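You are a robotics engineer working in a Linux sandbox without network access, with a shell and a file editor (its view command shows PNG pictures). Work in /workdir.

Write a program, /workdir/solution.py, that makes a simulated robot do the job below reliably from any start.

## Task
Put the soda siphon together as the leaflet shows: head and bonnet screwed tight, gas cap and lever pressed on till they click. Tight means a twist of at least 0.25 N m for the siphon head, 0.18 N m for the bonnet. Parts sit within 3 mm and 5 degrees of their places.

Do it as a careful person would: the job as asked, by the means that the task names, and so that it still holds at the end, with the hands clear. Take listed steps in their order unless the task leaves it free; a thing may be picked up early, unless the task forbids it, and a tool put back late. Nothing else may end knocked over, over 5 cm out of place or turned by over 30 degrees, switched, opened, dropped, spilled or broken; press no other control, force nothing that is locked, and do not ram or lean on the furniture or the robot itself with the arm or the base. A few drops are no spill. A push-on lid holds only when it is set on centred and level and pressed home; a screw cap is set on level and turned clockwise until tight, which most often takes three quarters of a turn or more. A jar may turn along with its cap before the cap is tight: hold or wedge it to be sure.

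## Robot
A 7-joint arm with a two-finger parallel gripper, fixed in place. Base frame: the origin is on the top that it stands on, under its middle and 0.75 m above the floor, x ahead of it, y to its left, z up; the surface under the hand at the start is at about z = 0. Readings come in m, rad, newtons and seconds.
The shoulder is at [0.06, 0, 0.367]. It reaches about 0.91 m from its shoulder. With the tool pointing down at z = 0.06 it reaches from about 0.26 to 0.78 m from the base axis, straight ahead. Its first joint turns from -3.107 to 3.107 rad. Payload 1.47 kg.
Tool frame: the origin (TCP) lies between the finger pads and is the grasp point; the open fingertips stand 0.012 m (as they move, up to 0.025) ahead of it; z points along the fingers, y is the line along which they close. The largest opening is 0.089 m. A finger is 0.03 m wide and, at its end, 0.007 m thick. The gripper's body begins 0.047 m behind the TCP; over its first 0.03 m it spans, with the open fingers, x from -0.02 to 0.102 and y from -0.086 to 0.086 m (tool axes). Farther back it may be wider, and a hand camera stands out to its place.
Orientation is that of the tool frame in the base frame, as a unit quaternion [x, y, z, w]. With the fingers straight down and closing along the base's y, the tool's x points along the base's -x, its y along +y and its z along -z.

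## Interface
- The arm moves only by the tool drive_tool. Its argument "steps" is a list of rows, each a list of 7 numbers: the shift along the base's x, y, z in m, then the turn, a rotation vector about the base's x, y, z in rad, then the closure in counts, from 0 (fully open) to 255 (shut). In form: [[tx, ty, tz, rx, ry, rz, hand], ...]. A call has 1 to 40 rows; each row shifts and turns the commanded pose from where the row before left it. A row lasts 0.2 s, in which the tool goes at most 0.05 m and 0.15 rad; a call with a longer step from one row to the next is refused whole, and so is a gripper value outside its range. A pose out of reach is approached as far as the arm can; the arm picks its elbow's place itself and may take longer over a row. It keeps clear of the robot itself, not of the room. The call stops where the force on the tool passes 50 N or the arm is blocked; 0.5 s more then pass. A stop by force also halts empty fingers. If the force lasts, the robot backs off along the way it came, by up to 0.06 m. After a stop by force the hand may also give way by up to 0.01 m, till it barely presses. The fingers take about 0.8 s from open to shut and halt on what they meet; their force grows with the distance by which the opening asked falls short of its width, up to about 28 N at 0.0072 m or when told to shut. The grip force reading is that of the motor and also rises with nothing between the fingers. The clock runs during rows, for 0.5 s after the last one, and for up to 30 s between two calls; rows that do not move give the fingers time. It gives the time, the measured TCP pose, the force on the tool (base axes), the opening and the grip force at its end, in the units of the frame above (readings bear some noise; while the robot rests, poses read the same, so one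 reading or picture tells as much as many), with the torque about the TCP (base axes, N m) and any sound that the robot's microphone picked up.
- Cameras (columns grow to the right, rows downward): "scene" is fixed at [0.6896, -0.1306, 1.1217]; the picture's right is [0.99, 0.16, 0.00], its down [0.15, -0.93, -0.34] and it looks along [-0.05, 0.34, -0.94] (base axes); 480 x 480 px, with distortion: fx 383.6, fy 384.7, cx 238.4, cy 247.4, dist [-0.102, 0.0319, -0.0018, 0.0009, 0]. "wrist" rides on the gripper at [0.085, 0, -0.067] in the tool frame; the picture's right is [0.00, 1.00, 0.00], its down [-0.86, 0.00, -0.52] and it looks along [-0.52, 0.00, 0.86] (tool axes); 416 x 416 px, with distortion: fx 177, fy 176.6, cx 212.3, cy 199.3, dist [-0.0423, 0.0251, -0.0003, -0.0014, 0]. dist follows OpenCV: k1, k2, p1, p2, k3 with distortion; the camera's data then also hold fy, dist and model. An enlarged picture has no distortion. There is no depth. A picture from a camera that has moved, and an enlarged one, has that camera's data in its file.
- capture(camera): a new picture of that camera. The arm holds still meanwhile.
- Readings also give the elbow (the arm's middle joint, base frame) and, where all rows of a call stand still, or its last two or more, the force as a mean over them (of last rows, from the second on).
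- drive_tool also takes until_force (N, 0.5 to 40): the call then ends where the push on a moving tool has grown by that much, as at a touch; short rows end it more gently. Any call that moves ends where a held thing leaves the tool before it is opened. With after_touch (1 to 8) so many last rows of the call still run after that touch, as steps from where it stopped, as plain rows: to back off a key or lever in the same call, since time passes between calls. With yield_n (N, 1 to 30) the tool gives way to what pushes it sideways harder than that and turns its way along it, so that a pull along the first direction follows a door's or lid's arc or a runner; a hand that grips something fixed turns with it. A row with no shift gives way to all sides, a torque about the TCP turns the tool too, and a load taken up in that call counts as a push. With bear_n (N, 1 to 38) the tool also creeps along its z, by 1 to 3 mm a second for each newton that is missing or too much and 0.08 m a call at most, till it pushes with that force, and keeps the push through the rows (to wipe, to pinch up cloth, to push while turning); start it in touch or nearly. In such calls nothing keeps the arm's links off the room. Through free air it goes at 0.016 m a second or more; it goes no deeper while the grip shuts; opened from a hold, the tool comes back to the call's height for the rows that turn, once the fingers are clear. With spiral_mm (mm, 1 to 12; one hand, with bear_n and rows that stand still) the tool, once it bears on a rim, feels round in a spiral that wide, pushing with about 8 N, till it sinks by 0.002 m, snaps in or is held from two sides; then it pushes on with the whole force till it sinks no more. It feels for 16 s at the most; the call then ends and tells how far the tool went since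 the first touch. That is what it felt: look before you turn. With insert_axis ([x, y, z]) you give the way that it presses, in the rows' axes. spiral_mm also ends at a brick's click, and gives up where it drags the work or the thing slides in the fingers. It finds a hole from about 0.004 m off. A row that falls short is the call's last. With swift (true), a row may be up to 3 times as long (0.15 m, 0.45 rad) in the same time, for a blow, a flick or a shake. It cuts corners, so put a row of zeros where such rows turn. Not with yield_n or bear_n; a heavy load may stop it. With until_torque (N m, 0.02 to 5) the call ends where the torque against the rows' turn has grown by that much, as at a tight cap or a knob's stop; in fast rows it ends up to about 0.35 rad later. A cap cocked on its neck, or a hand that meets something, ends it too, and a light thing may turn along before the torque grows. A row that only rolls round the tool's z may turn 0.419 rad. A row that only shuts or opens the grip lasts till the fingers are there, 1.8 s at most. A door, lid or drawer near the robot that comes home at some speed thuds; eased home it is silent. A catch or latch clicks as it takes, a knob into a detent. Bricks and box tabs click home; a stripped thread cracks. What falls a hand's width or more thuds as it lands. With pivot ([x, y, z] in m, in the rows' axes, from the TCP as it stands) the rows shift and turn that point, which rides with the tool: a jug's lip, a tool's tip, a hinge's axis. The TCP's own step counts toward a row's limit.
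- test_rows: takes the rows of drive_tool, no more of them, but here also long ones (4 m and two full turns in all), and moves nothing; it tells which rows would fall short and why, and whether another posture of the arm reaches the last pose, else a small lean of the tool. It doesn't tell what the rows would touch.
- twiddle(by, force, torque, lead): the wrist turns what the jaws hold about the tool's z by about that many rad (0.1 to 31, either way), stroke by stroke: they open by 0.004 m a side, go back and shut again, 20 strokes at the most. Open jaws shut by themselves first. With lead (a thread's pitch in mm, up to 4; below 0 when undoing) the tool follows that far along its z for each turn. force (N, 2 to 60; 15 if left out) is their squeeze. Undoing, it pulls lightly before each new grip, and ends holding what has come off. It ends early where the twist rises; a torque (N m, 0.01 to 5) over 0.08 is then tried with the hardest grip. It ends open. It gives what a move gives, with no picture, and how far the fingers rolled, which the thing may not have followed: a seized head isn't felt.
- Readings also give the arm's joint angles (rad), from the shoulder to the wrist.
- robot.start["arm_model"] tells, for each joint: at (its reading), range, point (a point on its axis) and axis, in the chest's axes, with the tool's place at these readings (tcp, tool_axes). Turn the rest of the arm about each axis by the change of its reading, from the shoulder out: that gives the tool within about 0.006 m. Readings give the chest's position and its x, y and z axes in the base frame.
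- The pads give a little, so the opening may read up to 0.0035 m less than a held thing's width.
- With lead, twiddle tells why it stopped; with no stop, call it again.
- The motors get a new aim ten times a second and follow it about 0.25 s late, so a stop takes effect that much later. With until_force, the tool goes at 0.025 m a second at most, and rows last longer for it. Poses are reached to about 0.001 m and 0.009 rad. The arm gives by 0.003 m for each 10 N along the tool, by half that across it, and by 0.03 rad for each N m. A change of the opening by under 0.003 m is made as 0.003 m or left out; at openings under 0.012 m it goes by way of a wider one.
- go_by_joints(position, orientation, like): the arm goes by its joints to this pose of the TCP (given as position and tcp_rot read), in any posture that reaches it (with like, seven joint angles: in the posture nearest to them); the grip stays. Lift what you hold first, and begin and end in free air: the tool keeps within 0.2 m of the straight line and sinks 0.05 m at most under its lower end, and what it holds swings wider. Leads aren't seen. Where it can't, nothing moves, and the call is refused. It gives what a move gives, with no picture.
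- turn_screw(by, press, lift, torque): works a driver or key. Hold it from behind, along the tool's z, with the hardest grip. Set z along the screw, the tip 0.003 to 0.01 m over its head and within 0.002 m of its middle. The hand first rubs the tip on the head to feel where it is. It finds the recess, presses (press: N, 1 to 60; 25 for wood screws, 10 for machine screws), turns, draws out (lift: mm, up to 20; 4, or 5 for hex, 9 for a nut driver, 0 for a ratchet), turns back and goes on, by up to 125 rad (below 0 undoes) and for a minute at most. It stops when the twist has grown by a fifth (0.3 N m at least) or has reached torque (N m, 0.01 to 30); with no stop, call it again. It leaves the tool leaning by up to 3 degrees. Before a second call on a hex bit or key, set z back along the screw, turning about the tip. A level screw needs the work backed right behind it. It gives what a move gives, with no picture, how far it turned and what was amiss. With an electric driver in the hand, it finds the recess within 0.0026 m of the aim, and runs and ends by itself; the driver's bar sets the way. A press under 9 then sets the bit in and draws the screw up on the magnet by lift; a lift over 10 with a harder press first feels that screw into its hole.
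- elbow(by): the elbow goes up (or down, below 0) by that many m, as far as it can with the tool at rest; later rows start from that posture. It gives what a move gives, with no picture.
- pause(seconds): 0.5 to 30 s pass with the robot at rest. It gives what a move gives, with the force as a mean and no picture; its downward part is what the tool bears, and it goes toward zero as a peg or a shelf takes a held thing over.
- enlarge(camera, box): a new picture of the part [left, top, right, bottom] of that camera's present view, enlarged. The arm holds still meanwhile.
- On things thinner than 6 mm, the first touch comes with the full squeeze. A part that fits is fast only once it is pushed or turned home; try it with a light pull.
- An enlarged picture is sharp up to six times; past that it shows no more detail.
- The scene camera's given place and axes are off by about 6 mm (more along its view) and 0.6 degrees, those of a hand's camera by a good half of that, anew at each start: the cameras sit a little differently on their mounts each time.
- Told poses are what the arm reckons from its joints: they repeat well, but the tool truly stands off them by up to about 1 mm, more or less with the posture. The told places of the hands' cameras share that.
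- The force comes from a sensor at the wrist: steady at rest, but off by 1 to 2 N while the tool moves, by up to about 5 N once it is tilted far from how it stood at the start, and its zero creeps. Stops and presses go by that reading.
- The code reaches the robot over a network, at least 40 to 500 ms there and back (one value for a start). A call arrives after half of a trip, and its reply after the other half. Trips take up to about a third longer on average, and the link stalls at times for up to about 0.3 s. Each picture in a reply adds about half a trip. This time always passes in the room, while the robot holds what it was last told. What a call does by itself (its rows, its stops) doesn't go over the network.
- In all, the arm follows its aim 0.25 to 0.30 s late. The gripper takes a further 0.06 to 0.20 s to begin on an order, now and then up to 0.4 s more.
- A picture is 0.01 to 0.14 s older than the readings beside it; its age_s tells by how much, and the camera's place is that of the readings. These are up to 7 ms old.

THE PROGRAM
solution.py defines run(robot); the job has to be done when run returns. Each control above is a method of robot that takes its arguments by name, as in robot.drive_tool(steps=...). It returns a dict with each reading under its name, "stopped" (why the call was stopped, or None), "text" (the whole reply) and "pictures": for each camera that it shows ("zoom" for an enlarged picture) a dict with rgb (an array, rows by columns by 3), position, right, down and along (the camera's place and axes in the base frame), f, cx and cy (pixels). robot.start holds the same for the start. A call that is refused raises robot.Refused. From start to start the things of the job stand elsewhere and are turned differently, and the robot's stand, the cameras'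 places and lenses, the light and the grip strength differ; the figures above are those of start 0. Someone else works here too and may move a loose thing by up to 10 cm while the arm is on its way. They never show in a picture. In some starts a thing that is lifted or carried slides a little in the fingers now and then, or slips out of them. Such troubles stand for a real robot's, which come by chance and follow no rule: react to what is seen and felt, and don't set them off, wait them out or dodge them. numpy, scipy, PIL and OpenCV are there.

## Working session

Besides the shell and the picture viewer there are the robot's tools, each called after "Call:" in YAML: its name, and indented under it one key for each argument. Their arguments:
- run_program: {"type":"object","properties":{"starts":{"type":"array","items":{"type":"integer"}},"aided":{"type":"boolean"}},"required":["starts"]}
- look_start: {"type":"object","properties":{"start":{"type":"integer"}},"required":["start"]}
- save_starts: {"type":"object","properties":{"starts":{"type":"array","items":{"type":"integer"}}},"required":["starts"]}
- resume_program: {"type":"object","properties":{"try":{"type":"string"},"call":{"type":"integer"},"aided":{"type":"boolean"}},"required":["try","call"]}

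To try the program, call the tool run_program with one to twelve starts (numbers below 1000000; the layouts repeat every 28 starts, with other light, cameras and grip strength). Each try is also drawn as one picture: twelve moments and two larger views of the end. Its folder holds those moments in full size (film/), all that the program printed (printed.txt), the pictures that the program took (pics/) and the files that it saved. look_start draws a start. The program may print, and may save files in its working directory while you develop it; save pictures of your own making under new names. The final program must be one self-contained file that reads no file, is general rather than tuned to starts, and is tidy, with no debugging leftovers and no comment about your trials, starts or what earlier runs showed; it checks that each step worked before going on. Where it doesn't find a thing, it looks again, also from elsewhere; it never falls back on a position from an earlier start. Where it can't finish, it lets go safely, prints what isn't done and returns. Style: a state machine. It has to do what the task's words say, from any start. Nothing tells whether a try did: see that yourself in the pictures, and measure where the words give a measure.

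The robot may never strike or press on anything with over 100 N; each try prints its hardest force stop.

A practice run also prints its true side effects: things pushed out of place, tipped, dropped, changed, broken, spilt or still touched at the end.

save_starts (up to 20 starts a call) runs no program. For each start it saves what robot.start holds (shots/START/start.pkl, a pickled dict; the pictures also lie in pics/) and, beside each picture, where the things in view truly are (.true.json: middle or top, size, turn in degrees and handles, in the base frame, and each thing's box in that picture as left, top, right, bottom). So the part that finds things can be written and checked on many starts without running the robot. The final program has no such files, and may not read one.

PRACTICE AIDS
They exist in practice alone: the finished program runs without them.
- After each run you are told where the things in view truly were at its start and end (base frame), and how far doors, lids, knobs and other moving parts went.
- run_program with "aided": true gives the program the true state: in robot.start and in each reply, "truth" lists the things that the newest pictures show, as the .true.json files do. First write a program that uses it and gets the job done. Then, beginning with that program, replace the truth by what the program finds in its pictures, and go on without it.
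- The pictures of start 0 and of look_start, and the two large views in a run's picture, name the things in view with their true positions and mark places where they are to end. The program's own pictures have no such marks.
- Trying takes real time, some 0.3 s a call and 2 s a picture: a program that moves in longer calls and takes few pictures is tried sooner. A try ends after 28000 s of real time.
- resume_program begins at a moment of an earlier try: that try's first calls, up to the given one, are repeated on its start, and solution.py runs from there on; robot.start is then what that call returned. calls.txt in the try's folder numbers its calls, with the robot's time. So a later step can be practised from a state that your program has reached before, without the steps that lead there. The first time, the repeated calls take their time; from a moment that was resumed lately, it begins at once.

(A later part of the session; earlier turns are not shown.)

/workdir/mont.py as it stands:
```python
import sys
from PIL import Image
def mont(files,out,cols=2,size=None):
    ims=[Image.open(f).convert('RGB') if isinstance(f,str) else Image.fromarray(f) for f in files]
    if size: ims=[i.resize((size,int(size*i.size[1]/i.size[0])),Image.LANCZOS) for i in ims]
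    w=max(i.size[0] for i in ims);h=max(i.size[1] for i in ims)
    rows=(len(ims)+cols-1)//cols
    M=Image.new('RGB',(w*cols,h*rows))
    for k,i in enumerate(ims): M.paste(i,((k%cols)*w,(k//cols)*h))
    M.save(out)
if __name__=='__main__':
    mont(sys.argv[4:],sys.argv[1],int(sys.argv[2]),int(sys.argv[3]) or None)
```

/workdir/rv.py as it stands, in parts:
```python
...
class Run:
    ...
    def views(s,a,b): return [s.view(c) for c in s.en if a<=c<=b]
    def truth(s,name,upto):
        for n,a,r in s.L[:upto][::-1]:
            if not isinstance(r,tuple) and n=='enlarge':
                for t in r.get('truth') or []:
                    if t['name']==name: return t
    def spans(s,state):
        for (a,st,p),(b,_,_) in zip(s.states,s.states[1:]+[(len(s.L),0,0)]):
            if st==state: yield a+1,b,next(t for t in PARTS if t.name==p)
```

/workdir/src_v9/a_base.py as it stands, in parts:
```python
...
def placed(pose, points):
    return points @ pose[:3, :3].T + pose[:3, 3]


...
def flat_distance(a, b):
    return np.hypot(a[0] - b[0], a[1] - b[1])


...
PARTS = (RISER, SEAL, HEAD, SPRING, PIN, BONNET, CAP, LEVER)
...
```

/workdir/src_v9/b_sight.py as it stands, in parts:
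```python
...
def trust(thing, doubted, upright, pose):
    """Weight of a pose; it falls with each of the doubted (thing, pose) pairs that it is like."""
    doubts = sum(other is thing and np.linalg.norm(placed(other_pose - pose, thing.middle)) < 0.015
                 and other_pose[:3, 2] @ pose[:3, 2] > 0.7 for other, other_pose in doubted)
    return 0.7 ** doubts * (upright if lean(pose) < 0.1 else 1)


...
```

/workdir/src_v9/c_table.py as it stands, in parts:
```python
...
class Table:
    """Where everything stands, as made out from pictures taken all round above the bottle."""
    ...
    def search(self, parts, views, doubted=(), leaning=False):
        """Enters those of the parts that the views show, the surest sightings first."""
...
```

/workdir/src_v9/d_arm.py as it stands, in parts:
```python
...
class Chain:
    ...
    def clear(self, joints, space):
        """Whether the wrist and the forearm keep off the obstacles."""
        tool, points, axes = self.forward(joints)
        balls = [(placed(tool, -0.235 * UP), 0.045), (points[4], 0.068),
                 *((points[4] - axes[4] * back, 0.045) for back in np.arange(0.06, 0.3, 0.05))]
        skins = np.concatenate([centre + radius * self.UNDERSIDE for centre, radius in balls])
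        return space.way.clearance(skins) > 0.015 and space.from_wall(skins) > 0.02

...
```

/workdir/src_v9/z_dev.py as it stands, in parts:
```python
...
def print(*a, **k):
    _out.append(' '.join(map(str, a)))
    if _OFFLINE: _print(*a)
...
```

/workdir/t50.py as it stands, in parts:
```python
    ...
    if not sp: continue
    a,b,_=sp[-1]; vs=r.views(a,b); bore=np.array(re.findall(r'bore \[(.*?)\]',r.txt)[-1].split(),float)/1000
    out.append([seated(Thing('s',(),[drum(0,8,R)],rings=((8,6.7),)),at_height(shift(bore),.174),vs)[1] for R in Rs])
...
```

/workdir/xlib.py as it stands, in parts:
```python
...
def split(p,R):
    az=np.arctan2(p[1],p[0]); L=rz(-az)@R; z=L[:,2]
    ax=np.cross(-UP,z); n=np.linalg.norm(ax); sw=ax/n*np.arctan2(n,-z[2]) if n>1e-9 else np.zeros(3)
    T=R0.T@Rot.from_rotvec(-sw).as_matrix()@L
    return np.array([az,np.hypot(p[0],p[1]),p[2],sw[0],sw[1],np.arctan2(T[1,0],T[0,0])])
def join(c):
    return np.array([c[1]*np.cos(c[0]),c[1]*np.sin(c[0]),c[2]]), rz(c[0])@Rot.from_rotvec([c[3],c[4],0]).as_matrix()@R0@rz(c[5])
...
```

```bash
cd /workdir; grep -n "gas cap" runs/036_start79/dev.txt | head -3; awk '/locate gas cap/{f=1} /locate soda lever/{if(f&&n>20)exit} f{n++; print}' runs/036_start79/dev.txt | cut -c1-190 | awk '/touch/{t++; if(t>7&&t%6)next} !/touch/{t=0} {print}' | head -90
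```

```text
5:    riser tube [179.9 176. ] e0 | neck seal [571.  250.2] e1 | siphon head [556.5 355.3] e1 | valve spring [199.1 372.7] e1 | valve pin [350.9 364.2] e1 | bonnet [443.7 181.1] e1 | gas cap [608.4 192.3] e1 | soda lever [676.3 207.3] e2
131:[427 t=813] locate gas cap
133:[434 t=823] plan gas cap
[427 t=813] locate gas cap
    located sup 0.86  err [ 0.5 -0.1 -0.5] lean 0.3/0
[434 t=823] plan gas cap
    tilt 0>0 width 18.0 final True goal [413.7 287.  181. ]
[434 t=823] pick gas cap
    pre-grasp sup 0.99 moved [-0.8 -0.3  0.2] err [-0.3 -0.5 -0.2] lean 0.3/0
    grip 17.6 18.9 F [0. 0. 0.]
[440 t=834] place gas cap
    held sups [0.99, 0.95, 0.43, 0.56] open 17.6 moved [0.1 0.1 1.1] before: err [-0.3  0.   0.3] lean 0.1/0 after: err [-0.3  0.2  1.4] lean 0.1/0
    touch True part z 191.6 tool [414.1 287.  224.8] F [-0.2  0.4 -0.4]
    touch True part z 186.1 tool [413.9 286.8 219.4] F [-1.2 -0.2  0.6]
    touch True part z 185.7 tool [414.7 287.9 219. ] F [-0.8  0.8  0.6]
    touch True part z 191.1 tool [414.5 287.6 224.4] F [ 0.3 -0.1  0.5]
    touch True part z 190.6 tool [413.7 287.7 223.8] F [ 1.8 -0.4  0. ]
    touch True part z 186.7 tool [412.7 287.  219.9] F [1.7 0.9 0.1]
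    touch True part z 186.1 tool [413.1 287.6 219.3] F [0.6 0.3 0.4]
    touch True part z 188.1 tool [414.9 288.3 221.4] F [ 1.7 -1.1  1.3]
    touch True part z 194.3 tool [414.3 284.7 227.6] F [0.1 0.  0.6]
gas cap, PLACE: it does not go on
[530 t=940] recover gas cap
[530 t=940] set_down gas cap
    held sups [0.88, 0.8, 0.32, 0.37] open 17.6 moved [ 0.1 -0.1 -0.4] before: err [-0.2 -0.3  0.1] lean 0.3/19 after: err [-0.1 -0.4 -0.2] lean 0.3/19
    touch True part z 2.0 tool [608.7 191.7  35.6] F [-0.1  0.  -0.1]
[541 t=956] locate gas cap
    located sup 0.86  err [ 0.5  0.  -0.5] lean 0.1/0
[547 t=966] plan gas cap
    tilt 0>0 width 18.0 final True goal [413.7 287.  181. ]
[547 t=966] pick gas cap
    pre-grasp sup 0.99 moved [-0.6 -0.3  0.2] err [-0.1 -0.2 -0.3] lean 0.1/0
    grip 17.6 20.8 F [-0.2 -0.2 -0.1]
[554 t=978] place gas cap
    held sups [1.0, 0.46, 0.44, 0.44] open 17.6 moved [0.3 0.2 1.9] before: err [-0.1 -0.4 -0.6] lean 0.2/0 after: err [ 0.2 -0.2  1.4] lean 0.2/0
    touch True part z 193.5 tool [413.5 286.8 226.3] F [-0.1 -0.2 -0.6]
    touch True part z 193.2 tool [414.7 287.  226. ] F [ 0.5 -0.2  0.2]
    touch True part z 191.2 tool [414.3 287.7 224. ] F [ 0.1 -0.3 -0.2]
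    touch True part z 187.8 tool [413.8 287.7 220.6] F [1.  0.5 1. ]
    touch True part z 187.5 tool [413.4 288.  220.3] F [0.4 0.3 0.5]
    touch True part z 187.0 tool [413.  287.9 219.8] F [ 0.5 -0.3  0.4]
    touch True part z 186.6 tool [412.8 287.9 219.4] F [-0.1 -0.3  0.3]
    touch True part z 188.6 tool [414.6 288.2 221.4] F [ 1.6 -0.9  1.2]
    touch True part z 195.0 tool [414.2 284.2 227.8] F [ 0.1 -0.6  0.6]
gas cap, PLACE: it does not go on
[638 t=1077] recover gas cap
[638 t=1077] set_down gas cap
    held sups [0.89, 0.84, 0.32, 0.33] open 17.6 moved [ 0.3  0.1 -0.9] before: err [-0.5  0.2  0.4] lean 0.1/17 after: err [-0.2  0.3 -0.5] lean 0.2/17
    touch True part z 2.2 tool [613.2 192.6  35.9] F [-0.3 -0.1  0.4]
[648 t=1094] locate gas cap
    located sup 0.55  err [ 0.8 -0.4  1.1] lean 90.8/0
[654 t=1104] plan gas cap
    tilt 1>0 width 18.0 final False goal [280.8 479.6   9. ]
[654 t=1104] pick gas cap
    pre-grasp sup 0.66 moved [ 0.6  1.1 -0. ] err [1.3 0.7 1.1] lean 90.8/0
    grip 17.9 24.3 F [-0.1 -0.1  0. ]
[660 t=1119] set_down gas cap
    held sups [0.85, 0.8, 0.32, 0.29] open 17.9 moved [ 0.2 -0.2 -0.3] before: err [0.2 0.1 0.5] lean 90.0/1 after: err [ 0.4 -0.1  0.3] lean 90.0/1
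    touch True part z 8.8 tool [286.8 470.3  26.8] F [-0.1 -0.2  0.4]
[671 t=1137] locate gas cap
    located sup 0.84  err [ 0.9  0.6 -0.5] lean 0.1/0
[677 t=1145] plan gas cap
    tilt 0>0 width 18.0 final True goal [413.7 287.  181. ]
[677 t=1145] pick gas cap
    pre-grasp sup 0.98 moved [0.4 0.5 0.2] err [ 1.3  1.  -0.3] lean 0.1/0
    grip 17.6 19.8 F [ 0.1 -0.1 -0.2]
[684 t=1154] place gas cap
    held sups [0.94, 0.92, 0.27, 0.26] open 17.6 moved [ 0.  -0.3  1. ] before: err [0.3 0.1 0.2] lean 0.2/0 after: err [ 0.3 -0.2  1.3] lean 0.2/0
    touch True part z 192.5 tool [414.1 287.5 226.2] F [0.1 0.1 0.2]
    touch True part z 192.0 tool [415.4 287.6 225.7] F [ 0.  -0.2  0.4]
    touch True part z 187.0 tool [414.1 288.2 220.7] F [0.1 1.1 0.4]
    touch True part z 186.6 tool [413.9 288.5 220.3] F [-0.4  0.6  0.7]
    touch True part z 186.5 tool [413.6 288.6 220.2] F [-0.1  0.   0.6]
    touch True part z 185.8 tool [413.2 288.8 219.5] F [-0.9  0.   0.6]
    touch True part z 185.4 tool [412.9 288.1 219.1] F [0.3 0.4 0. ]
[716 t=1196] press gas cap
    touch True  tool [414.5 287.9 222.9] F [0.2 0.1 0.6]
    bear F [-0.4  1.3  4.1]  open 0.0
    bear F [-1.7 -0.4  6. ]  open 0.0
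    bear F [-2.7 -0.7  9.5]  open 0.0
    bear F [-4.5 -1.9 13.5]  open 0.0
    bear F [-3.9 -1.8 16.4]  open 0.0
      heard snap at call 729
    bear F [-5.2 -2.8 18.8]  open 0.0
[732 t=1219] let_go gas cap
[734 t=1222] check gas cap
    check siphon head sup 0.41 moved [-0.4  0.6  2.4] yaw -0.6 err [2.3 0.2 2.2] lean 0.1/0 yaw 0.1
    check gas cap sup 0.94 moved [-0.5  0.3  1.1] yaw -0.2 err [0.4 0.  0.6] lean 0.0/0
```

```bash
cd /workdir && grep -v "touch\|roll\|bear" runs/036_start80/dev.txt | cut -c1-250 | awk 'NR<14 || /spring/ || /located/' | head -70
```

```text
[0 t=0] find_bottle riser tube
[16 t=26] measure_bottle riser tube
    bore [500.4 245.  170. ] [0.5, 0.245, 0.088] mount [ 3.1 -3.3 -1.3  1.6  4.3 -1. ]
[40 t=53] survey riser tube
    riser tube [248.9 270.1] e2 | neck seal [330.1 120.5] e1 | siphon head [698.7 271.9] e1 | valve spring [564.  181.4] e436 | valve pin [640.1 114.5] e1 | bonnet [808.  172.3] e1 | gas cap [588.8 -11.1] e2 | soda lever [810.5 311.9] e1
[56 t=66] prepare riser tube
    early ['soda lever']
[56 t=66] locate soda lever
    located sup 0.75  err [-0.1 -0.1  0.9] lean 0.6/0 yaw 0.9
[63 t=107] plan soda lever
    tilt 44>45 width 12.8 final False goal [399.7 432.1   0. ]
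[63 t=107] pick soda lever
    pre-grasp sup 0.01 moved [-0.6  1.  -0. ] err [ 93.3 -28.1   0.9] lean 0.6/0 yaw 1.6
    located sup 0.00  err [-697.7 -340.9    0.5] lean 0.0/0 yaw -156.0
    riser tube [249.  270.1] e2 | neck seal [329.8 120.6] e1 | siphon head [698.8 272.1] e1 | valve spring [ 70.9 185.4] e85 | valve pin [640.3 114.3] e1 | bonnet [808.4 172.3] e1 | gas cap [588.9 -11.2] e2 | soda lever [716.8 341.3] e2
    located sup 0.76  err [-0.   0.2  0.6] lean 0.2/0 yaw 0.7
    located sup 0.91 moved [-1.9  0.9  0.3] err [0.1 0.  0.3] lean 0.0/0
    located sup 0.83  err [-0.1 -0.2  0. ] lean 0.1/0
    located sup 1.00  err [0.5 0.6 0.3] lean 89.2/90 yaw 0.2
    located sup 0.67  err [-0.4  0.3  0.1] lean 0.1/0 yaw 0.4
[319 t=588] locate valve spring
    located sup 0.00  err [-133. -244.    0.] lean 0.0/0
valve spring, LOCATE: it is not where it was seen
[327 t=606] recover valve spring
[327 t=606] survey valve spring
    valve spring [353.7 682.1] e491 | valve pin [640.2 114.2] e1 | bonnet [808.  172.4] e1 | gas cap [589.1 -10.7] e2 | soda lever [399.9 194.4] e3
[344 t=622] locate valve spring
    located sup 0.00  err [-133. -244.    0.] lean 0.0/0
valve spring, LOCATE: it is not where it was seen
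[351 t=645] recover valve spring
[351 t=645] survey valve spring
    valve spring [337.8 682.3] e484 | valve pin [640.2 114.3] e1 | bonnet [808.  172.3] e1 | gas cap [588.8 -10.8] e2 | soda lever [399.9 194.6] e3
[368 t=660] locate valve spring
    located sup 0.00  err [-133. -244.    0.] lean 0.0/0
valve spring, LOCATE: it is not where it was seen
[375 t=682] recover valve spring
[375 t=682] survey valve spring
    valve spring [351.1 682.2] e489 | valve pin [640.2 114.2] e1 | bonnet [808.2 172.2] e1 | gas cap [589.  -10.9] e2 | soda lever [400.  194.4] e3
[392 t=698] locate valve spring
    located sup 0.00  err [-133. -244.    0.] lean 0.0/0
valve spring, LOCATE: it is not where it was seen
[399 t=723] recover valve spring
[399 t=723] survey valve spring
    valve spring [564.  181.4] e436 | valve pin [640.3 114.3] e1 | bonnet [808.2 172.4] e1 | gas cap [589.  -10.7] e2 | soda lever [399.9 194.7] e3
[416 t=740] locate valve spring
    located sup 0.09  err [433.3 -68.1   0.3] lean 92.0/0
valve spring, LOCATE: it is not where it was seen
[423 t=761] recover valve spring
[423 t=761] survey valve spring
    valve spring [612.2 412.2] e508 | valve pin [640.2 114.4] e1 | bonnet [808.  172.2] e1 | gas cap [589.  -10.6] e2 | soda lever [400.  194.6] e3
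[439 t=776] locate valve spring
    located sup 0.23  err [484.7 162.4  -4.3] lean 94.4/0
valve spring, LOCATE: it is not where it was seen
[447 t=797] recover valve spring
[447 t=797] survey valve spring
    valve spring [ 71.3 186.2] e84 | valve pin [640.3 114.2] e1 | bonnet [808.4 172.2] e1 | gas cap [589.  -10.8] e2 | soda lever [400.  194.6] e3
[464 t=812] locate valve spring
    located sup 0.00  err [-133. -244.    0.] lean 0.0/0
valve spring, LOCATE: it is not where it was seen
[472 t=835] recover valve spring
[472 t=835] survey valve spring
    valve spring [134.5 243.4] e2 | valve pin [640.1 114.5] e1 | bonnet [807.9 172.4] e1 | gas cap [588.8 -10.9] e2 | soda lever [400.  194.6] e3
[506 t=884] locate valve spring
    located sup 0.69  err [ 0.6 -0.2  0. ] lean 0.3/0
[513 t=897] plan valve spring
[513 t=897] pick valve spring
[520 t=913] place valve spring
[531 t=929] let_go valve spring
[534 t=933] check valve spring
    check valve spring sup 0.74 moved [-0.7 -0.9  0.8] yaw 0.0 err [0.3 0.2 0.8] lean 0.0/0
```

```bash
cd /workdir && cat src/b_sight.py; cat rv.py st.py
```

```text
# ----------------------------------------------------------------------------- sight

def ramp(value, low, high):
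    return np.clip((value - low) / (high - low), 0, 1)


def tint_of(rgb):
    """Log red/green and blue/green ratios, which shadows hardly change."""
    logs = np.log(rgb + 6)
    return logs[..., [0, 2]] - logs[..., [1]]


class Eye:
    """What is learnt about the hand camera: the table's tint in it and its mounting error."""

    def __init__(self):
        self.table_tint = None
        self.mount_error = np.zeros(6)

    def learn_tint(self, views):
        tints = np.concatenate([tint_of(view.rgb[::4, ::4]).reshape(-1, 2) for view in views])
        wooden = (tints[:, 1] < -0.18) & (tints[:, 0] < -tints[:, 1])
        self.table_tint = np.median(tints[wooden] if wooden.any() else tints, axis=0)


class View:
    """One undistorted picture of the hand camera."""

    def __init__(self, picture, eye):
        self.rgb = cv2.GaussianBlur(picture["rgb"].astype(np.float32), (0, 0), 0.8)
        axes = np.array([picture["right"], picture["down"], picture["along"]]).T
        self.told = frame(Rotation.from_matrix(axes).as_matrix(), picture["position"])
        self.focal, self.centre = picture["f"], np.array([picture["cx"], picture["cy"]])
        self.width, self.eye, self.classes = self.rgb.shape[1], eye, None

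    @property
    def pose(self):
        return self.told @ shift(self.eye.mount_error[:3]) @ turn(self.eye.mount_error[3:])

    def pixels(self, local):
        return local[..., :2] / np.maximum(local[..., 2:], MM) * self.focal + self.centre

    def project(self, points):
        return self.pixels(placed(inverse(self.pose), points))

    def shows(self, pixels, border=0):
        return ((pixels >= border) & (pixels <= self.width - 1 - border)).all(axis=-1)

    def colour(self, names):
        """How well each pixel matches any of the named colours, from 0 to 1."""
        if self.classes is None:
            tint = tint_of(self.rgb) - self.eye.table_tint
            warm, rosy = tint @ (0.49, -0.87), tint @ (0.87, 0.49)
            red, blue = ramp(rosy, 0.26, 0.40), ramp(warm, -0.45, -0.60)
            brown = ramp(rosy, 0.03, 0.08) * (1 - red)
            brass = ramp(rosy, -0.04, -0.12) * ramp(warm, 0.08, 0.25)
            grey = ramp(warm, -0.05, -0.17) * (1 - blue) * ramp(rosy, 0.10, 0.05)
            table = ramp(np.abs(rosy), 0.08, 0.05) * ramp(warm, -0.12, -0.06)
            shade = self.rgb.mean(axis=2)
            classes = dict(red=red, blue=blue, brown=brown, brass=brass, grey=grey, table=table,
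                           black=ramp(shade / np.median(shade), 0.55, 0.35))
            self.classes = {name: (255 * share).astype(np.uint8) for name, share in classes.items()}
        return np.minimum(sum(self.classes[name] / np.float32(255) for name in names), 1)


def sample(image, pixels):
    pixels = pixels.astype(np.float32)
    return cv2.remap(image, pixels[..., 0], pixels[..., 1], cv2.INTER_LINEAR,
                     borderMode=cv2.BORDER_REPLICATE)


def mosaic(views, colours, points):
    """A colour's strength at a grid of points in each view; NaN where a view misses them."""
    layers = []
    for view in views:
        pixels = view.project(points)
        layers.append(np.where(view.shows(pixels), sample(view.colour(colours), pixels), np.nan))
    return np.array(layers)


def mean_seen(layers):
    return np.nansum(layers, axis=0) / np.maximum(np.isfinite(layers).sum(axis=0), 1)


def ground_grid(centre, reach, step, height):
    offsets = np.arange(-reach, reach + step / 2, step)
    xs, ys = np.meshgrid(centre[0] + offsets, centre[1] + offsets, indexing="ij")
    return np.dstack([xs, ys, np.full_like(xs, height)])


def ring_mean(image, inner, outer):
    """Mean over a ring round every cell; the radii are in cells."""
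    offsets = np.arange(-int(outer) - 1, int(outer) + 2)
    radii = np.hypot(*np.meshgrid(offsets, offsets))
    kernel = ((radii >= inner) & (radii <= outer)).astype(float)
    return cv2.filter2D(image, -1, kernel / kernel.sum())


def peaks(score, points, least, apart):
    """Points at the score's local maxima, the best first."""
    cells = np.argwhere((score == maximum_filter(score, apart)) & (score > least))
    return [points[i, j] for i, j in sorted(cells, key=lambda cell: -score[tuple(cell)])]


def filled(polygons, size):
    mask = np.zeros((size, size), np.uint8)
    for polygon in polygons:
        corners = cv2.convexHull(np.round(polygon.reshape(-1, 2) * 16).astype(np.int32))
        cv2.fillConvexPoly(mask, corners, 1, shift=4)
    return mask


def template(mask, gap=0):
    """Filter that responds to a patch of this shape with nothing round it, beyond a blurred gap."""
    inner, outer = (cv2.dilate(mask, np.ones((2 * width + 1,) * 2, np.uint8))
                    for width in (gap, gap + 3))
    return mask / mask.sum() - (0.8 + 0.7 * gap) * (outer - inner) / (outer - inner).sum()


def distinct(options, count):
    """The best of (score, pose) options that are turned well apart from each other."""
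    chosen = []
    for score, pose in sorted(options, key=first, reverse=True):
        if all(np.linalg.norm(turn_between(pose, other)) > 0.6 for _, other in chosen):
            chosen.append((score, pose))
    return chosen[:count]


def outline(thing, pose, view):
    """Visible edge points of a thing, in its own frame, with their normals in the picture."""
    to_camera = inverse(view.pose) @ pose
    polygons = [view.pixels(placed(to_camera, piece.reshape(-1, 3))) for piece in thing.pieces]
    loops = []
    for piece, polygon in zip(thing.pieces, polygons):
        hull = cv2.convexHull(polygon.astype(np.float32), returnPoints=False).ravel()
        loops.append((piece.reshape(-1, 3)[hull], polygons))
    for height, radius in thing.rings:
        if inverse(to_camera)[2, 3] > height * MM:
            nearer = [polygon for piece, polygon in zip(thing.pieces, polygons)
                      if piece[..., 2].min() > (height - 0.1) * MM]
            loops.append((drum(height, height + 1, radius)[0], nearer))
    points, normals = [], []
    for loop, covering in loops:
        loop = np.vstack([loop, loop[:1]])
        pixels = view.pixels(placed(to_camera, loop))
        sides = np.diff(pixels, axis=0)
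        lengths = np.linalg.norm(sides, axis=1) + 1e-9
        ends = np.cumsum(lengths)
        marks = np.arange(0.5, ends[-1], np.clip(ends[-1] / 40, 2, 6))
        side = np.searchsorted(ends, marks)
        back = ((ends[side] - marks) / lengths[side])[:, None]
        normal = sides[side, ::-1] * (1, -1) / lengths[side, None]
        beside = pixels[side + 1] - sides[side] * back + 2.5 * normal
        keep = view.shows(beside, 4)
        columns, rows = np.round(beside[keep]).astype(int).T
        keep[keep] = filled(covering, view.width)[rows, columns] == 0
        points.append((loop[side + 1] * (1 - back) + loop[side] * back)[keep])
        normals.append(normal[keep])
    return np.concatenate(points), np.concatenate(normals)


def nearest_edges(view, pixels, normals, reach):
    """Offset along each normal to the clearest edge within reach, and that edge's contrast."""
    steps = np.arange(-np.ceil(reach) - 1.5, np.ceil(reach) + 1.6, 0.5)
    profile = sample(view.rgb, pixels[:, None] + normals[:, None] * steps[:, None])
    ahead, behind = profile[:, 4:], profile[:, :-4]
    shade = ahead.sum(axis=2, keepdims=True) + behind.sum(axis=2, keepdims=True) + 150
    change = (ahead - behind) * 6 / shade
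    tone = (ahead + behind + 50) * 3 / shade
    brightening = change.mean(axis=2, keepdims=True)
    contrast = np.sqrt(((change - tone * brightening) ** 2).sum(axis=2)
                       + 0.2 * brightening[..., 0] ** 2)
    steps = steps[2:-2]
    best = (contrast * np.exp(-0.5 * (steps / reach) ** 2))[:, 1:-1].argmax(axis=1) + 1
    before, peak, after = (contrast[np.arange(len(best)), best + i] for i in (-1, 0, 1))
    nudge = (after - before) / np.maximum(2 * (2 * peak - before - after), 1e-6)
    return steps[best] + 0.5 * np.clip(nudge, -1, 1), peak


def fit(thing, guess, views, doubt, reach=2 * MM, above=-1.0, axes=np.eye(3), centre=None):
    """Moves the thing's outline onto the edges in the views.

    `doubt` is the guess's uncertainty in three shifts along `axes` and three turns about
    `centre`; edges lower than `above` are taken as hidden. Returns the pose and the share of
    the outline that lies on edges.
    """
    centre = placed(guess, thing.middle) if centre is None else centre
    prior, change, pose, support = 1 / np.square(doubt), np.zeros(6), guess, 0.0
    for search in reach * np.array([1, 1, 0.7, 0.5, 0.3, 0.1, 0.1]):
        rows, misses, weights, matched = [], [], [], []
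        for view in views:
            points, normals = outline(thing, pose, view)
            points = placed(pose, points)
            points, normals = points[points[:, 2] > above], normals[points[:, 2] > above]
            if len(points) < 8:
                continue
            local = placed(inverse(view.pose), points)
            pixel_size = local[:, 2].mean() / view.focal
            noise = np.hypot(0.3 * MM, 0.6 * pixel_size)
            offsets, contrast = nearest_edges(view, view.pixels(local), normals,
                                              max(search, 2.5 * noise) / pixel_size)
            miss = offsets * pixel_size
            pull = np.c_[normals, -(normals * local[:, :2]).sum(axis=1) / local[:, 2]]
            pull = pull @ view.pose[:3, :3].T
            rows.append(np.c_[pull @ axes, np.cross(points - centre, pull) @ axes])
            misses.append(miss)
            trust = ramp(contrast, 0.015, 0.06) / (1 + (miss / max(search / 2, noise)) ** 2)
            weights.append(trust * 25 / len(points) / noise ** 2)
            matched.append(np.mean((np.abs(miss) < 1.5 * noise) * ramp(contrast, 0.015, 0.04)))
        if not rows:
            return guess, 0.0
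        rows, misses, weights = map(np.concatenate, (rows, misses, weights))
        change += np.linalg.solve(rows.T @ (rows * weights[:, None]) + np.diag(prior),
                                  rows.T @ (weights * misses) - prior * change)
        pose = shift(axes @ change[:3]) @ about(centre, turn(axes @ change[3:])) @ guess
        support = np.mean(matched)
    return pose, support


def guesses(thing, down, views, spot, radius):
    """Poses resting on one side near `spot`, by how well its colour fills their silhouettes."""
    cell = min(thing.size / 12, 3 * MM)
    shifts = ground_grid((0, 0), radius, cell, 0)
    yaws = [0] if thing.round and abs(down[2]) == 1 else np.arange(0, 6.28, thing.turn_step)
    poses = [thing.resting(down, yaw, spot) for yaw in yaws]
    half = int(1.5 * (thing.size + radius) / cell) + 6
    scores = np.zeros((len(poses), *shifts.shape[:2]))
    for view in views:
        camera = inverse(view.pose)
        scale = placed(camera, spot)[2] / view.focal / cell
        origin = view.project(spot) * scale - half
        colour = cv2.GaussianBlur(view.colour(thing.colours), (0, 0), 0.5 / scale)
        window = cv2.warpAffine(colour, np.c_[np.eye(2) * scale, -origin], (2 * half, 2 * half))
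        moves = (view.project(spot + shifts) - view.project(spot)) * scale
        for score, pose in zip(scores, poses):
            polygons = [view.pixels(placed(camera @ pose, piece)).reshape(-1, 2) * scale - origin
                        for piece in thing.pieces]
            corner = np.floor(np.concatenate(polygons).min(axis=0)) - 5
            size = int((np.concatenate(polygons) - corner).max()) + 6
            inside = filled([polygon - corner for polygon in polygons], size)
            match = cv2.filter2D(window, -1, template(inside, 1), anchor=(0, 0),
                                 borderType=cv2.BORDER_CONSTANT)
            score += sample(match, corner + moves) / len(views)
    found = [(score.max(), shift(shifts.reshape(-1, 3)[score.argmax()]) @ pose)
             for score, pose in zip(scores, poses)]
    return distinct(found, 2)


def mouth_shown(thing, pose, views):
    """Over 1 if the views that face the underside show the opening in it, under 1 if not."""
    cameras = [placed(inverse(pose), view.pose[:3, 3]) for view in views]
    facing = [view for view, camera in zip(views, cameras)
              if camera[2] < -0.25 * np.linalg.norm(camera)]
    if not thing.mouth or not facing:
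        return 1.0
    return 0.4 + 1.6 * fit(disc(thing.mouth), pose, facing, np.repeat([0.3 * MM, 1e-4], 3), MM)[1]


def trust(thing, doubted, upright, pose):
    """Weight of a pose; it falls with each of the doubted (thing, pose) pairs that it is like."""
    doubts = sum(other is thing and np.linalg.norm(placed(other_pose - pose, thing.middle)) < 0.015
                 and other_pose[:3, 2] @ pose[:3, 2] > 0.7 for other, other_pose in doubted)
    return 0.7 ** doubts * (upright if lean(pose) < 0.1 else 1)


def recognise(thing, views, spot, radius, belief, leaning=False):
    """A score from 0 to 1 and the pose of the thing near `spot`, on a surface of that height.

    It is taken to rest on one of its sides, or else to be `leaning` in any way. Rival poses
    are weighed by the function `belief`.
    """
    downs = [] if not views else thing.slants() if leaning else thing.rests
    options = [(likeness, guess, down) for down in downs
               for likeness, guess in guesses(thing, down, views, spot, radius) if likeness > 0.15]
    sightings = [(0.0, np.eye(4))]
    for likeness, guess, down in sorted(options, key=first, reverse=True)[:10]:
        tilt, lift = (0.2, 5) if leaning else (0.01 if abs(down[2]) == 1 else 0.06, 1)
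        pose, support = fit(thing, guess, views, (5 * MM, 5 * MM, lift * MM, tilt, tilt, 0.2),
                            reach=np.clip(thing.size / 8, 2 * MM, 6 * MM))
        score = mouth_shown(thing, pose, views) * np.sqrt(likeness) * support
        foot = thing.foot(pose)
        sightings.append((0.65 * score, raised(pose, max(0, -foot))) if leaning
                         else (score, raised(pose, spot[2] - foot)))
    return max(sightings, key=lambda seen: seen[0] * belief(seen[1]))


def calibrate(eye, views, spot):
    """Finds the bottle's bore in each view and, from how they agree, the camera's mounting.

    Returns the middle of the bore, or None if the views do not agree on one.
    """
    sightings = []
    for view in views:
        likeness, guess = guesses(BORE, -UP, [view], spot, 0.025)[0]
        if likeness > 0.4:
            pose, _ = fit(BORE, guess, [view], (3 * MM, 3 * MM, 1e-5, 1e-5, 1e-5, 1e-5), MM)
            sightings.append((view, view.project(pose[:3, 3])))
    if len(sightings) < 0.7 * len(views):
        return None

    def misses(unknowns):
        eye.mount_error = unknowns[:6] * np.repeat([2.5 * MM, 0.005], 3)
        bore = spot + unknowns[6:] * (0.02, 0.02, 0.5 * MM)
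        off = [(view.project(bore) - pixel) * np.linalg.norm(view.told[:3, 3] - bore) / view.focal
               for view, pixel in sightings]
        return np.r_[np.ravel(off) / (0.2 * MM), unknowns]

    solution = least_squares(misses, np.zeros(9), loss="soft_l1", f_scale=2).x
    agreed = np.median(np.abs(misses(solution)[:-9])) < 3
    return spot + solution[6:] * (0.02, 0.02, 0) if agreed else None
from off import *
import json,re,os
from PIL import Image
class Run:
    def __init__(s,name):
        s.name=name; s.start,s.L=pickle.load(open(f'runs/{name}/log.pkl','rb'))
        fs=sorted(glob.glob(f'runs/{name}/pics/*zoom.png'),key=lambda f:int(f.split('/')[-1].split('_')[0]))
        s.en=[i+1 for i,l in enumerate(s.L) if l[0]=='enlarge']; s.files=dict(zip(s.en,fs))
        s.eye=Eye(); s.eye.learn_tint([s.view(c) for c in s.en[:2]])
        s.txt=open(f'runs/{name}/dev.txt').read()
        m=re.findall(r'mount \[(.*?)\]',s.txt); s.eye.mount_error=np.array(m[-1].split(),float)/1000
        s.states=[(int(a),b,c) for a,b,c in re.findall(r'^\[(\d+) t=\d+\] (\w+) (.*)$',s.txt,re.M)]
    def view(s,c):
        p=dict(s.L[c-1][2]['pictures']['zoom'],rgb=np.array(Image.open(s.files[c]).convert('RGB'))); return View(p,s.eye)
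    def views(s,a,b): return [s.view(c) for c in s.en if a<=c<=b]
    def truth(s,name,upto):
        for n,a,r in s.L[:upto][::-1]:
            if not isinstance(r,tuple) and n=='enlarge':
                for t in r.get('truth') or []:
                    if t['name']==name: return t
    def spans(s,state):
        for (a,st,p),(b,_,_) in zip(s.states,s.states[1:]+[(len(s.L),0,0)]):
            if st==state: yield a+1,b,next(t for t in PARTS if t.name==p)
import glob,re,collections,sys
S=collections.defaultdict(list)
for f in sorted(sum((glob.glob(f'runs/{a}_*/dev.txt') for a in sys.argv[1:]),[])):
    for m in re.finditer(r'\[\d+ t=\d+\] place (.*)\n((?:[^\[].*\n)*)',open(f).read()):
        z=re.findall(r'touch \w+ part z ([\d.]+)',m.group(2))
        if z: S[m.group(1)].append((len(z),float(z[-1]),f[5:16],z))
for k,v in S.items():
    print(k,len(v),sorted(collections.Counter(x[0] for x in v).items()),'last z',np.percentile([x[1] for x in v],(0,25,50,75,100)).round(1) if (np:=__import__('numpy')) else 0)
    for x in v:
        if x[0]>2: print('    ',x[2],' '.join(x[3][:10]))
```

```bash
cd /workdir && cat off.py | head -20; python3 st.py 030 031 032 033 034 036 | cut -c1-150; cat > t54.py <<'E'
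# goal error of the parts placed on the head vs. true final position
import glob,re,pickle,numpy as np,sys
for f in sorted(sum((glob.glob(f'runs/{a}_*/dev.txt') for a in sys.argv[1:]),[])):
    t=open(f).read()
    h=re.findall(r'check siphon head sup ([\d.]+) moved .*? err \[(.*?)\].*?yaw ([-\d.]+)',t)
    reg=re.findall(r'place gas cap\n    held .*?before: err \[(.*?)\].*?after: err \[(.*?)\]',t)
    print(f[5:16],' '.join(f'{s}:{np.hypot(*np.array(e.split(),float)[:2]):.1f}' for s,e,y in h),'| cap z err',[(r[0].split()[2],r[1].split()[2]) for r in reg][-1:])
E
python3 t54.py 034 036
```

```text
import pickle,glob,numpy as np,cv2,time,sys
for f in sorted(glob.glob('src/[a-y]_*.py')): exec(compile(open(f).read(),f,'exec'))
from mont import mont
np.set_printoptions(precision=1,suppress=True,linewidth=170)
def data(s):
    f=glob.glob(f'runs/018_start{s}/pics.pkl') or glob.glob(f'runs/017_start{s}/pics.pkl')
    return pickle.load(open(f[0],'rb'))
def truepose(part,t):
    c=np.array(t['centre']); yaw=np.radians(t['yaw']+90)
    if part is HEAD and t['tilt']>45:
        ax=level(np.radians(t['yaw']-90)); Xd=-np.cross(UP,ax)*np.cos(.19)+UP*np.sin(.19)
        R=np.array([Xd,np.cross(ax,Xd),ax]).T; return frame(R,c-R@[-.01,0,.027]+[0,0,0])
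    R=turn(UP*yaw)
    if t['tilt']>45: R=R@turn(Y*np.radians(-t['tilt']))
    off={'siphon head':[-.01,0,.027],'soda lever':[.018,0,.0205]}.get(part.name,[0,0,part.middle[2]])
    return frame(R[:3,:3],c-R[:3,:3]@off)
def draw(view,items,crop=None):
    im=np.clip(view.rgb,0,255).astype(np.uint8).copy()
    for thing,pose in items:
        if pose is None: continue
riser tube 47 [(1, 47)] last z [20.3 21.2 21.3 21.6 22.9]
neck seal 50 [(1, 37), (2, 7), (4, 1), (5, 1), (7, 1), (8, 1), (16, 2)] last z [171.4 172.8 173.4 173.7 184.8]
     030_start24 183.4 182.7 182.5 182.6 172.0
     031_start31 184.3 183.7 183.9 184.4 184.6 183.9 185.2 186.3 184.9 185.4
     031_start31 184.6 185.6 185.2 185.1 184.8 184.6 186.2 186.1 184.7 185.6
     031_start44 183.6 184.5 183.4 172.6
     033_start47 183.8 183.7 183.8 183.8 184.5 184.3 183.2 172.8
     036_start80 182.8 181.1 183.3 183.2 181.8 181.9 172.0
siphon head 44 [(1, 38), (2, 4), (5, 1), (9, 1)] last z [160.9 161.7 162.4 163.1 165.8]
     030_start23 167.9 168.5 168.9 167.9 162.5
     034_start61 168.0 167.7 169.0 168.7 168.5 168.3 167.9 167.8 161.7
valve spring 43 [(1, 40), (2, 3)] last z [196.1 196.6 196.9 197.2 197.8]
valve pin 43 [(1, 43)] last z [197.8 198.6 198.9 199.3 200.1]
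bonnet 43 [(1, 40), (2, 2), (3, 1)] last z [197.4 202.5 203.1 203.8 205.2]
     031_start32 207.9 206.7 205.2
gas cap 53 [(1, 28), (2, 1), (3, 2), (4, 4), (5, 3), (6, 1), (7, 3), (16, 9), (19, 2)] last z [180.6 182.3 182.8 185.2 193. ]
     030_start22 191.8 191.5 191.6 183.9
     030_start23 191.4 186.8 186.8 186.5 185.7 185.7 185.5
     030_start24 190.8 190.2 189.9 189.6 194.3 194.0 189.4 190.2 188.3 188.0
     030_start24 191.2 191.9 191.6 190.9 183.2
     030_start25 190.7 191.8 191.2 191.4 182.6
     031_start29 191.0 192.9 191.9 184.9
     031_start44 189.5 190.2 189.8 181.7
     031_start45 188.2 188.3 188.2 188.2 188.1 188.2 188.0 187.7 187.8 187.7
     031_start45 188.2 187.9 187.6 187.9 188.0 187.8 187.8 187.6 187.4 187.6
     031_start45 188.6 188.4 188.5 188.5 188.6 188.4 188.4 188.2 188.2 188.2
     031_start45 188.5 188.7 188.5 188.6 188.5 188.3 188.5 188.3 188.2 188.3
     031_start45 188.2 188.2 188.2 188.3 188.4 188.3 188.2 188.0 187.9 188.2
     031_start45 188.7 188.7 188.7 188.7 188.6 188.8 188.7 188.6 188.7 188.5
     031_start45 188.6 188.4 188.3 188.5 188.4 188.6 188.3 188.1 188.1 188.4
     031_start45 188.3 188.3 188.4 188.4 188.3 188.2 188.3 188.0 188.2 188.0
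     033_start47 190.5 186.8 186.5 186.3 185.9 185.8 185.2
     033_start48 190.5 191.7 183.3
     034_start55 190.5 190.9 190.3 189.5 182.6
     034_start56 190.1 189.1 185.7 185.7 185.5 185.0
     036_start78 191.0 192.3 182.8
     036_start79 191.6 186.1 185.7 191.1 190.6 186.7 186.1 191.5 191.7 192.4
     036_start79 193.5 193.2 191.2 187.8 187.5 187.0 186.6 191.4 192.3 192.1
     036_start79 192.5 192.0 187.0 186.6 186.5 185.8 185.4
     036_start80 190.9 191.9 190.0 182.5
soda lever 42 [(1, 33), (2, 4), (3, 1), (4, 2), (5, 1), (6, 1)] last z [216.  216.9 217.2 217.7 219.2]
     030_start22 222.2 222.4 222.5 216.2
     030_start23 227.5 226.6 228.3 224.9 223.8 217.2
     031_start32 225.3 224.6 227.2 218.0
     031_start42 223.9 224.0 216.9
     036_start74 228.0 229.7 228.3 223.9 216.9
034_start43 0.74:1.7 0.76:1.6 0.76:1.7 0.61:1.8 0.47:1.0 0.52:1.0 | cap z err [('0.1', '0.')]
034_start52 0.71:0.3 0.69:0.3 0.65:0.2 0.46:0.4 0.39:1.0 0.50:0.7 | cap z err [('-0.4', '-2.2')]
034_start53 0.79:0.7 0.80:0.9 0.72:0.8 0.59:0.6 0.48:0.3 0.55:1.3 | cap z err [('0.1', '-0.3')]
034_start55 0.84:0.5 0.83:0.5 0.77:0.3 0.63:0.8 0.49:0.4 0.58:0.5 | cap z err [('0.3', '0.5')]
034_start56 0.78:0.9 0.75:0.8 0.74:0.9 0.59:1.0 0.48:0.7 0.59:0.9 | cap z err [('0.3', '-0.3')]
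034_start57 0.69:1.4 0.65:1.4 0.60:1.5 0.48:1.5 0.37:2.0 0.45:1.9 | cap z err [('0.2', '1.')]
034_start58 0.77:0.9 0.78:0.8 0.69:0.7 0.58:0.5 0.51:0.6 0.52:1.1 | cap z err [('-0.9', '-0.6')]
034_start59 0.78:1.5 0.80:1.4 0.74:1.6 0.58:0.7 0.48:0.5 0.57:0.6 | cap z err [('0.', '0.3')]
034_start60 0.80:1.0 0.78:1.0 0.75:0.9 0.60:0.8 0.47:1.7 0.52:1.1 | cap z err [('-0.4', '-1.2')]
034_start61 0.80:0.7 0.80:0.7 0.72:0.6 0.59:1.3 0.47:0.6 0.56:1.1 | cap z err [('0.5', '0.1')]
036_start72 0.78:0.5 0.80:0.5 0.76:0.5 0.59:1.5 0.46:0.7 0.58:0.9 | cap z err [('-0.1', '-0.7')]
036_start73 0.73:0.4 0.73:0.3 0.74:0.6 0.59:0.9 0.49:0.8 0.54:1.0 | cap z err [('-0.1', '0.3')]
036_start74 0.81:0.9 0.79:0.9 0.73:0.9 0.61:0.4 0.47:0.3 0.50:0.7 | cap z err [('-0.5', '-0.8')]
036_start75 0.74:0.6 0.75:0.5 0.70:0.5 0.59:1.2 0.48:0.9 0.55:0.9 | cap z err [('-0.1', '0.6')]
036_start76 0.69:0.4 0.70:0.3 0.66:0.2 0.51:0.3 0.42:1.0 0.52:1.4 | cap z err [('0.4', '0.5')]
036_start77 0.79:1.5 0.79:1.4 0.76:1.3 0.63:1.0 0.51:0.9 0.59:1.3 | cap z err [('-0.7', '-0.1')]
036_start78 0.73:0.7 0.69:0.7 0.70:0.5 0.58:1.1 0.52:1.4 0.53:0.8 | cap z err [('-0.6', '-0.')]
036_start79 0.66:0.9 0.64:1.0 0.64:0.8 0.47:1.7 0.41:2.3 0.48:1.5 | cap z err [('0.2', '1.3')]
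036_start80 0.83:1.0 0.78:1.1 0.77:1.2 0.63:0.8 0.55:0.1 0.53:0.8 | cap z err [('-0.3', '-0.3')]
036_start81 0.75:1.3 0.77:1.2 0.77:1.5 0.61:1.0 0.51:0.5 0.61:1.6 | cap z err [('0.2', '-0.2')]
```

```bash
cd /workdir && cat > t55.py <<'E'
# scores of true and false sightings in the first sweep of every survey
from rv import *
import sys
_rec=recognise; LOG=[]
def recognise2(part,views,spot,*a,**k):
    r=_rec(part,views,spot,*a,**k); LOG.append((part,r,len(views))); return r
import off; off.recognise=recognise2
for name in sorted(sum((glob.glob(f'runs/{a}*') for a in sys.argv[1:]),[])):
    r=Run(name[5:]); bore=np.array(re.findall(r'bore \[(.*?)\]',r.txt)[-1].split(),float)/1000
    a,b,_=next(r.spans('survey')); views=r.views(a,b)[:12]; LOG.clear()
    T=Table(views,bore); T.search(list(PARTS),views); out=[]
    for p in PARTS[1:]:
        t=r.truth(p.name,b) or next((x for n,_,q in r.L if n=='enlarge' for x in q.get('truth') or [] if x['name']==p.name),None)
        c=np.array(t['centre']) if t else np.zeros(3)
        s=[(sc*trust(p,(),1.2,po),flat_distance(placed(po,p.middle),c)<0.012,n) for q,(sc,po),n in LOG if q is p]
        tr=max([(x[0],x[2]) for x in s if x[1]],default=(0,0)); fa=max([(x[0],x[2]) for x in s if not x[1]],default=(0,0))
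        out.append(f'{p.name.split()[-1][:4]} {tr[0]:.2f}({tr[1]})/{fa[0]:.2f}({fa[1]})')
    print(name[5:],' '.join(out),flush=True)
E
(timeout 550 python3 t55.py 036 > t55a.txt 2>&1 &); timeout 550 python3 t55.py 034 > t55b.txt 2>&1; sleep 5; cat t55b.txt t55a.txt
```

```text
034_start43 seal 1.12(4)/0.47(4) head 0.97(3)/0.00(5) spri 0.92(3)/0.49(1) pin 0.85(4)/0.34(3) bonn 1.04(3)/0.74(1) cap 0.90(3)/0.19(4) leve 0.87(4)/0.09(3)
034_start52 seal 0.96(5)/0.33(2) head 0.98(4)/0.00(5) spri 0.00(0)/0.34(5) pin 0.88(5)/0.35(4) bonn 0.75(3)/0.24(3) cap 0.68(4)/0.47(3) leve 0.63(4)/0.06(4)
034_start53 seal 0.94(5)/0.37(2) head 0.89(3)/0.21(1) spri 0.69(4)/0.36(5) pin 0.68(5)/0.27(4) bonn 0.98(4)/0.31(3) cap 0.85(3)/0.28(2) leve 0.91(2)/0.06(3)
034_start55 seal 1.06(4)/0.54(2) head 0.71(4)/0.00(4) spri 0.87(5)/0.31(4) pin 0.89(3)/0.49(4) bonn 1.01(5)/0.39(2) cap 0.87(3)/0.17(2) leve 1.03(2)/0.09(3)
034_start56 seal 1.12(5)/0.41(3) head 0.77(3)/0.00(5) spri 0.89(5)/0.53(1) pin 0.80(5)/0.41(5) bonn 1.07(3)/0.40(3) cap 1.00(5)/0.00(3) leve 0.79(3)/0.06(5)
034_start57 seal 0.98(5)/0.27(4) head 0.72(4)/0.00(5) spri 0.69(3)/0.38(1) pin 0.95(4)/0.52(5) bonn 1.00(4)/0.25(3) cap 0.83(3)/0.00(2) leve 0.99(2)/0.08(3)
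034_start58 seal 1.02(5)/0.49(4) head 0.70(3)/0.22(1) spri 1.01(3)/0.32(5) pin 0.51(1)/0.43(2) bonn 0.88(4)/0.59(4) cap 0.89(3)/0.25(2) leve 0.91(2)/0.06(3)
034_start59 seal 1.09(4)/0.35(2) head 0.92(2)/0.00(2) spri 0.71(4)/0.32(4) pin 0.96(4)/0.20(4) bonn 1.03(5)/0.27(4) cap 0.82(4)/0.20(3) leve 0.85(3)/0.07(4)
034_start60 seal 1.06(4)/0.31(3) head 0.68(2)/0.00(4) spri 0.83(3)/0.28(4) pin 0.75(4)/0.52(3) bonn 0.97(5)/0.33(3) cap 0.76(5)/0.18(3) leve 0.80(4)/0.08(4)
034_start61 seal 1.07(3)/0.36(3) head 0.79(4)/0.22(1) spri 0.86(4)/0.35(2) pin 0.68(4)/0.58(4) bonn 1.03(4)/0.33(3) cap 0.91(5)/0.18(3) leve 0.96(3)/0.13(5)
036_start72 seal 1.00(4)/0.29(3) head 0.70(2)/0.21(1) spri 0.96(2)/0.28(1) pin 0.89(4)/0.45(2) bonn 1.05(4)/0.45(2) cap 0.86(3)/0.24(4) leve 0.89(5)/0.07(3)
036_start73 seal 1.04(4)/0.27(4) head 0.73(5)/0.24(1) spri 0.61(4)/0.26(4) pin 0.77(4)/0.48(5) bonn 0.91(4)/0.35(3) cap 0.87(4)/0.40(3) leve 0.87(3)/0.06(4)
036_start74 seal 0.83(2)/0.36(2) head 0.71(2)/0.00(3) spri 0.68(3)/0.47(1) pin 0.89(4)/0.49(2) bonn 1.01(5)/0.39(3) cap 0.90(4)/0.21(3) leve 0.81(5)/0.08(4)
036_start75 seal 1.08(4)/0.32(4) head 0.72(4)/0.00(3) spri 0.80(5)/0.29(4) pin 0.78(3)/0.52(4) bonn 1.04(4)/0.27(3) cap 0.90(5)/0.14(4) leve 0.88(5)/0.07(5)
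036_start76 seal 1.06(4)/0.36(4) head 0.77(5)/0.21(1) spri 0.64(3)/0.36(2) pin 0.94(4)/0.64(5) bonn 1.01(4)/0.36(4) cap 0.81(5)/0.09(3) leve 0.81(3)/0.10(5)
036_start77 seal 1.06(4)/0.46(3) head 0.72(3)/0.00(3) spri 0.82(3)/0.32(4) pin 0.89(5)/0.45(3) bonn 1.05(4)/0.44(3) cap 0.93(4)/0.18(2) leve 0.92(3)/0.07(3)
036_start78 seal 1.05(5)/0.35(2) head 1.27(3)/0.00(5) spri 0.91(2)/0.37(5) pin 0.72(4)/0.40(3) bonn 0.98(2)/0.34(3) cap 0.83(2)/0.30(4) leve 0.82(2)/0.12(2)
036_start79 seal 1.01(4)/0.26(4) head 0.72(4)/0.00(4) spri 0.80(3)/0.36(4) pin 0.82(4)/0.41(4) bonn 0.99(4)/0.29(3) cap 0.84(5)/0.18(3) leve 0.84(3)/0.10(5)
036_start80 seal 0.91(4)/0.36(3) head 1.14(5)/0.00(5) spri 0.00(0)/0.39(5) pin 0.90(5)/0.26(4) bonn 0.87(3)/0.19(4) cap 0.73(4)/0.29(3) leve 0.66(3)/0.07(4)
```

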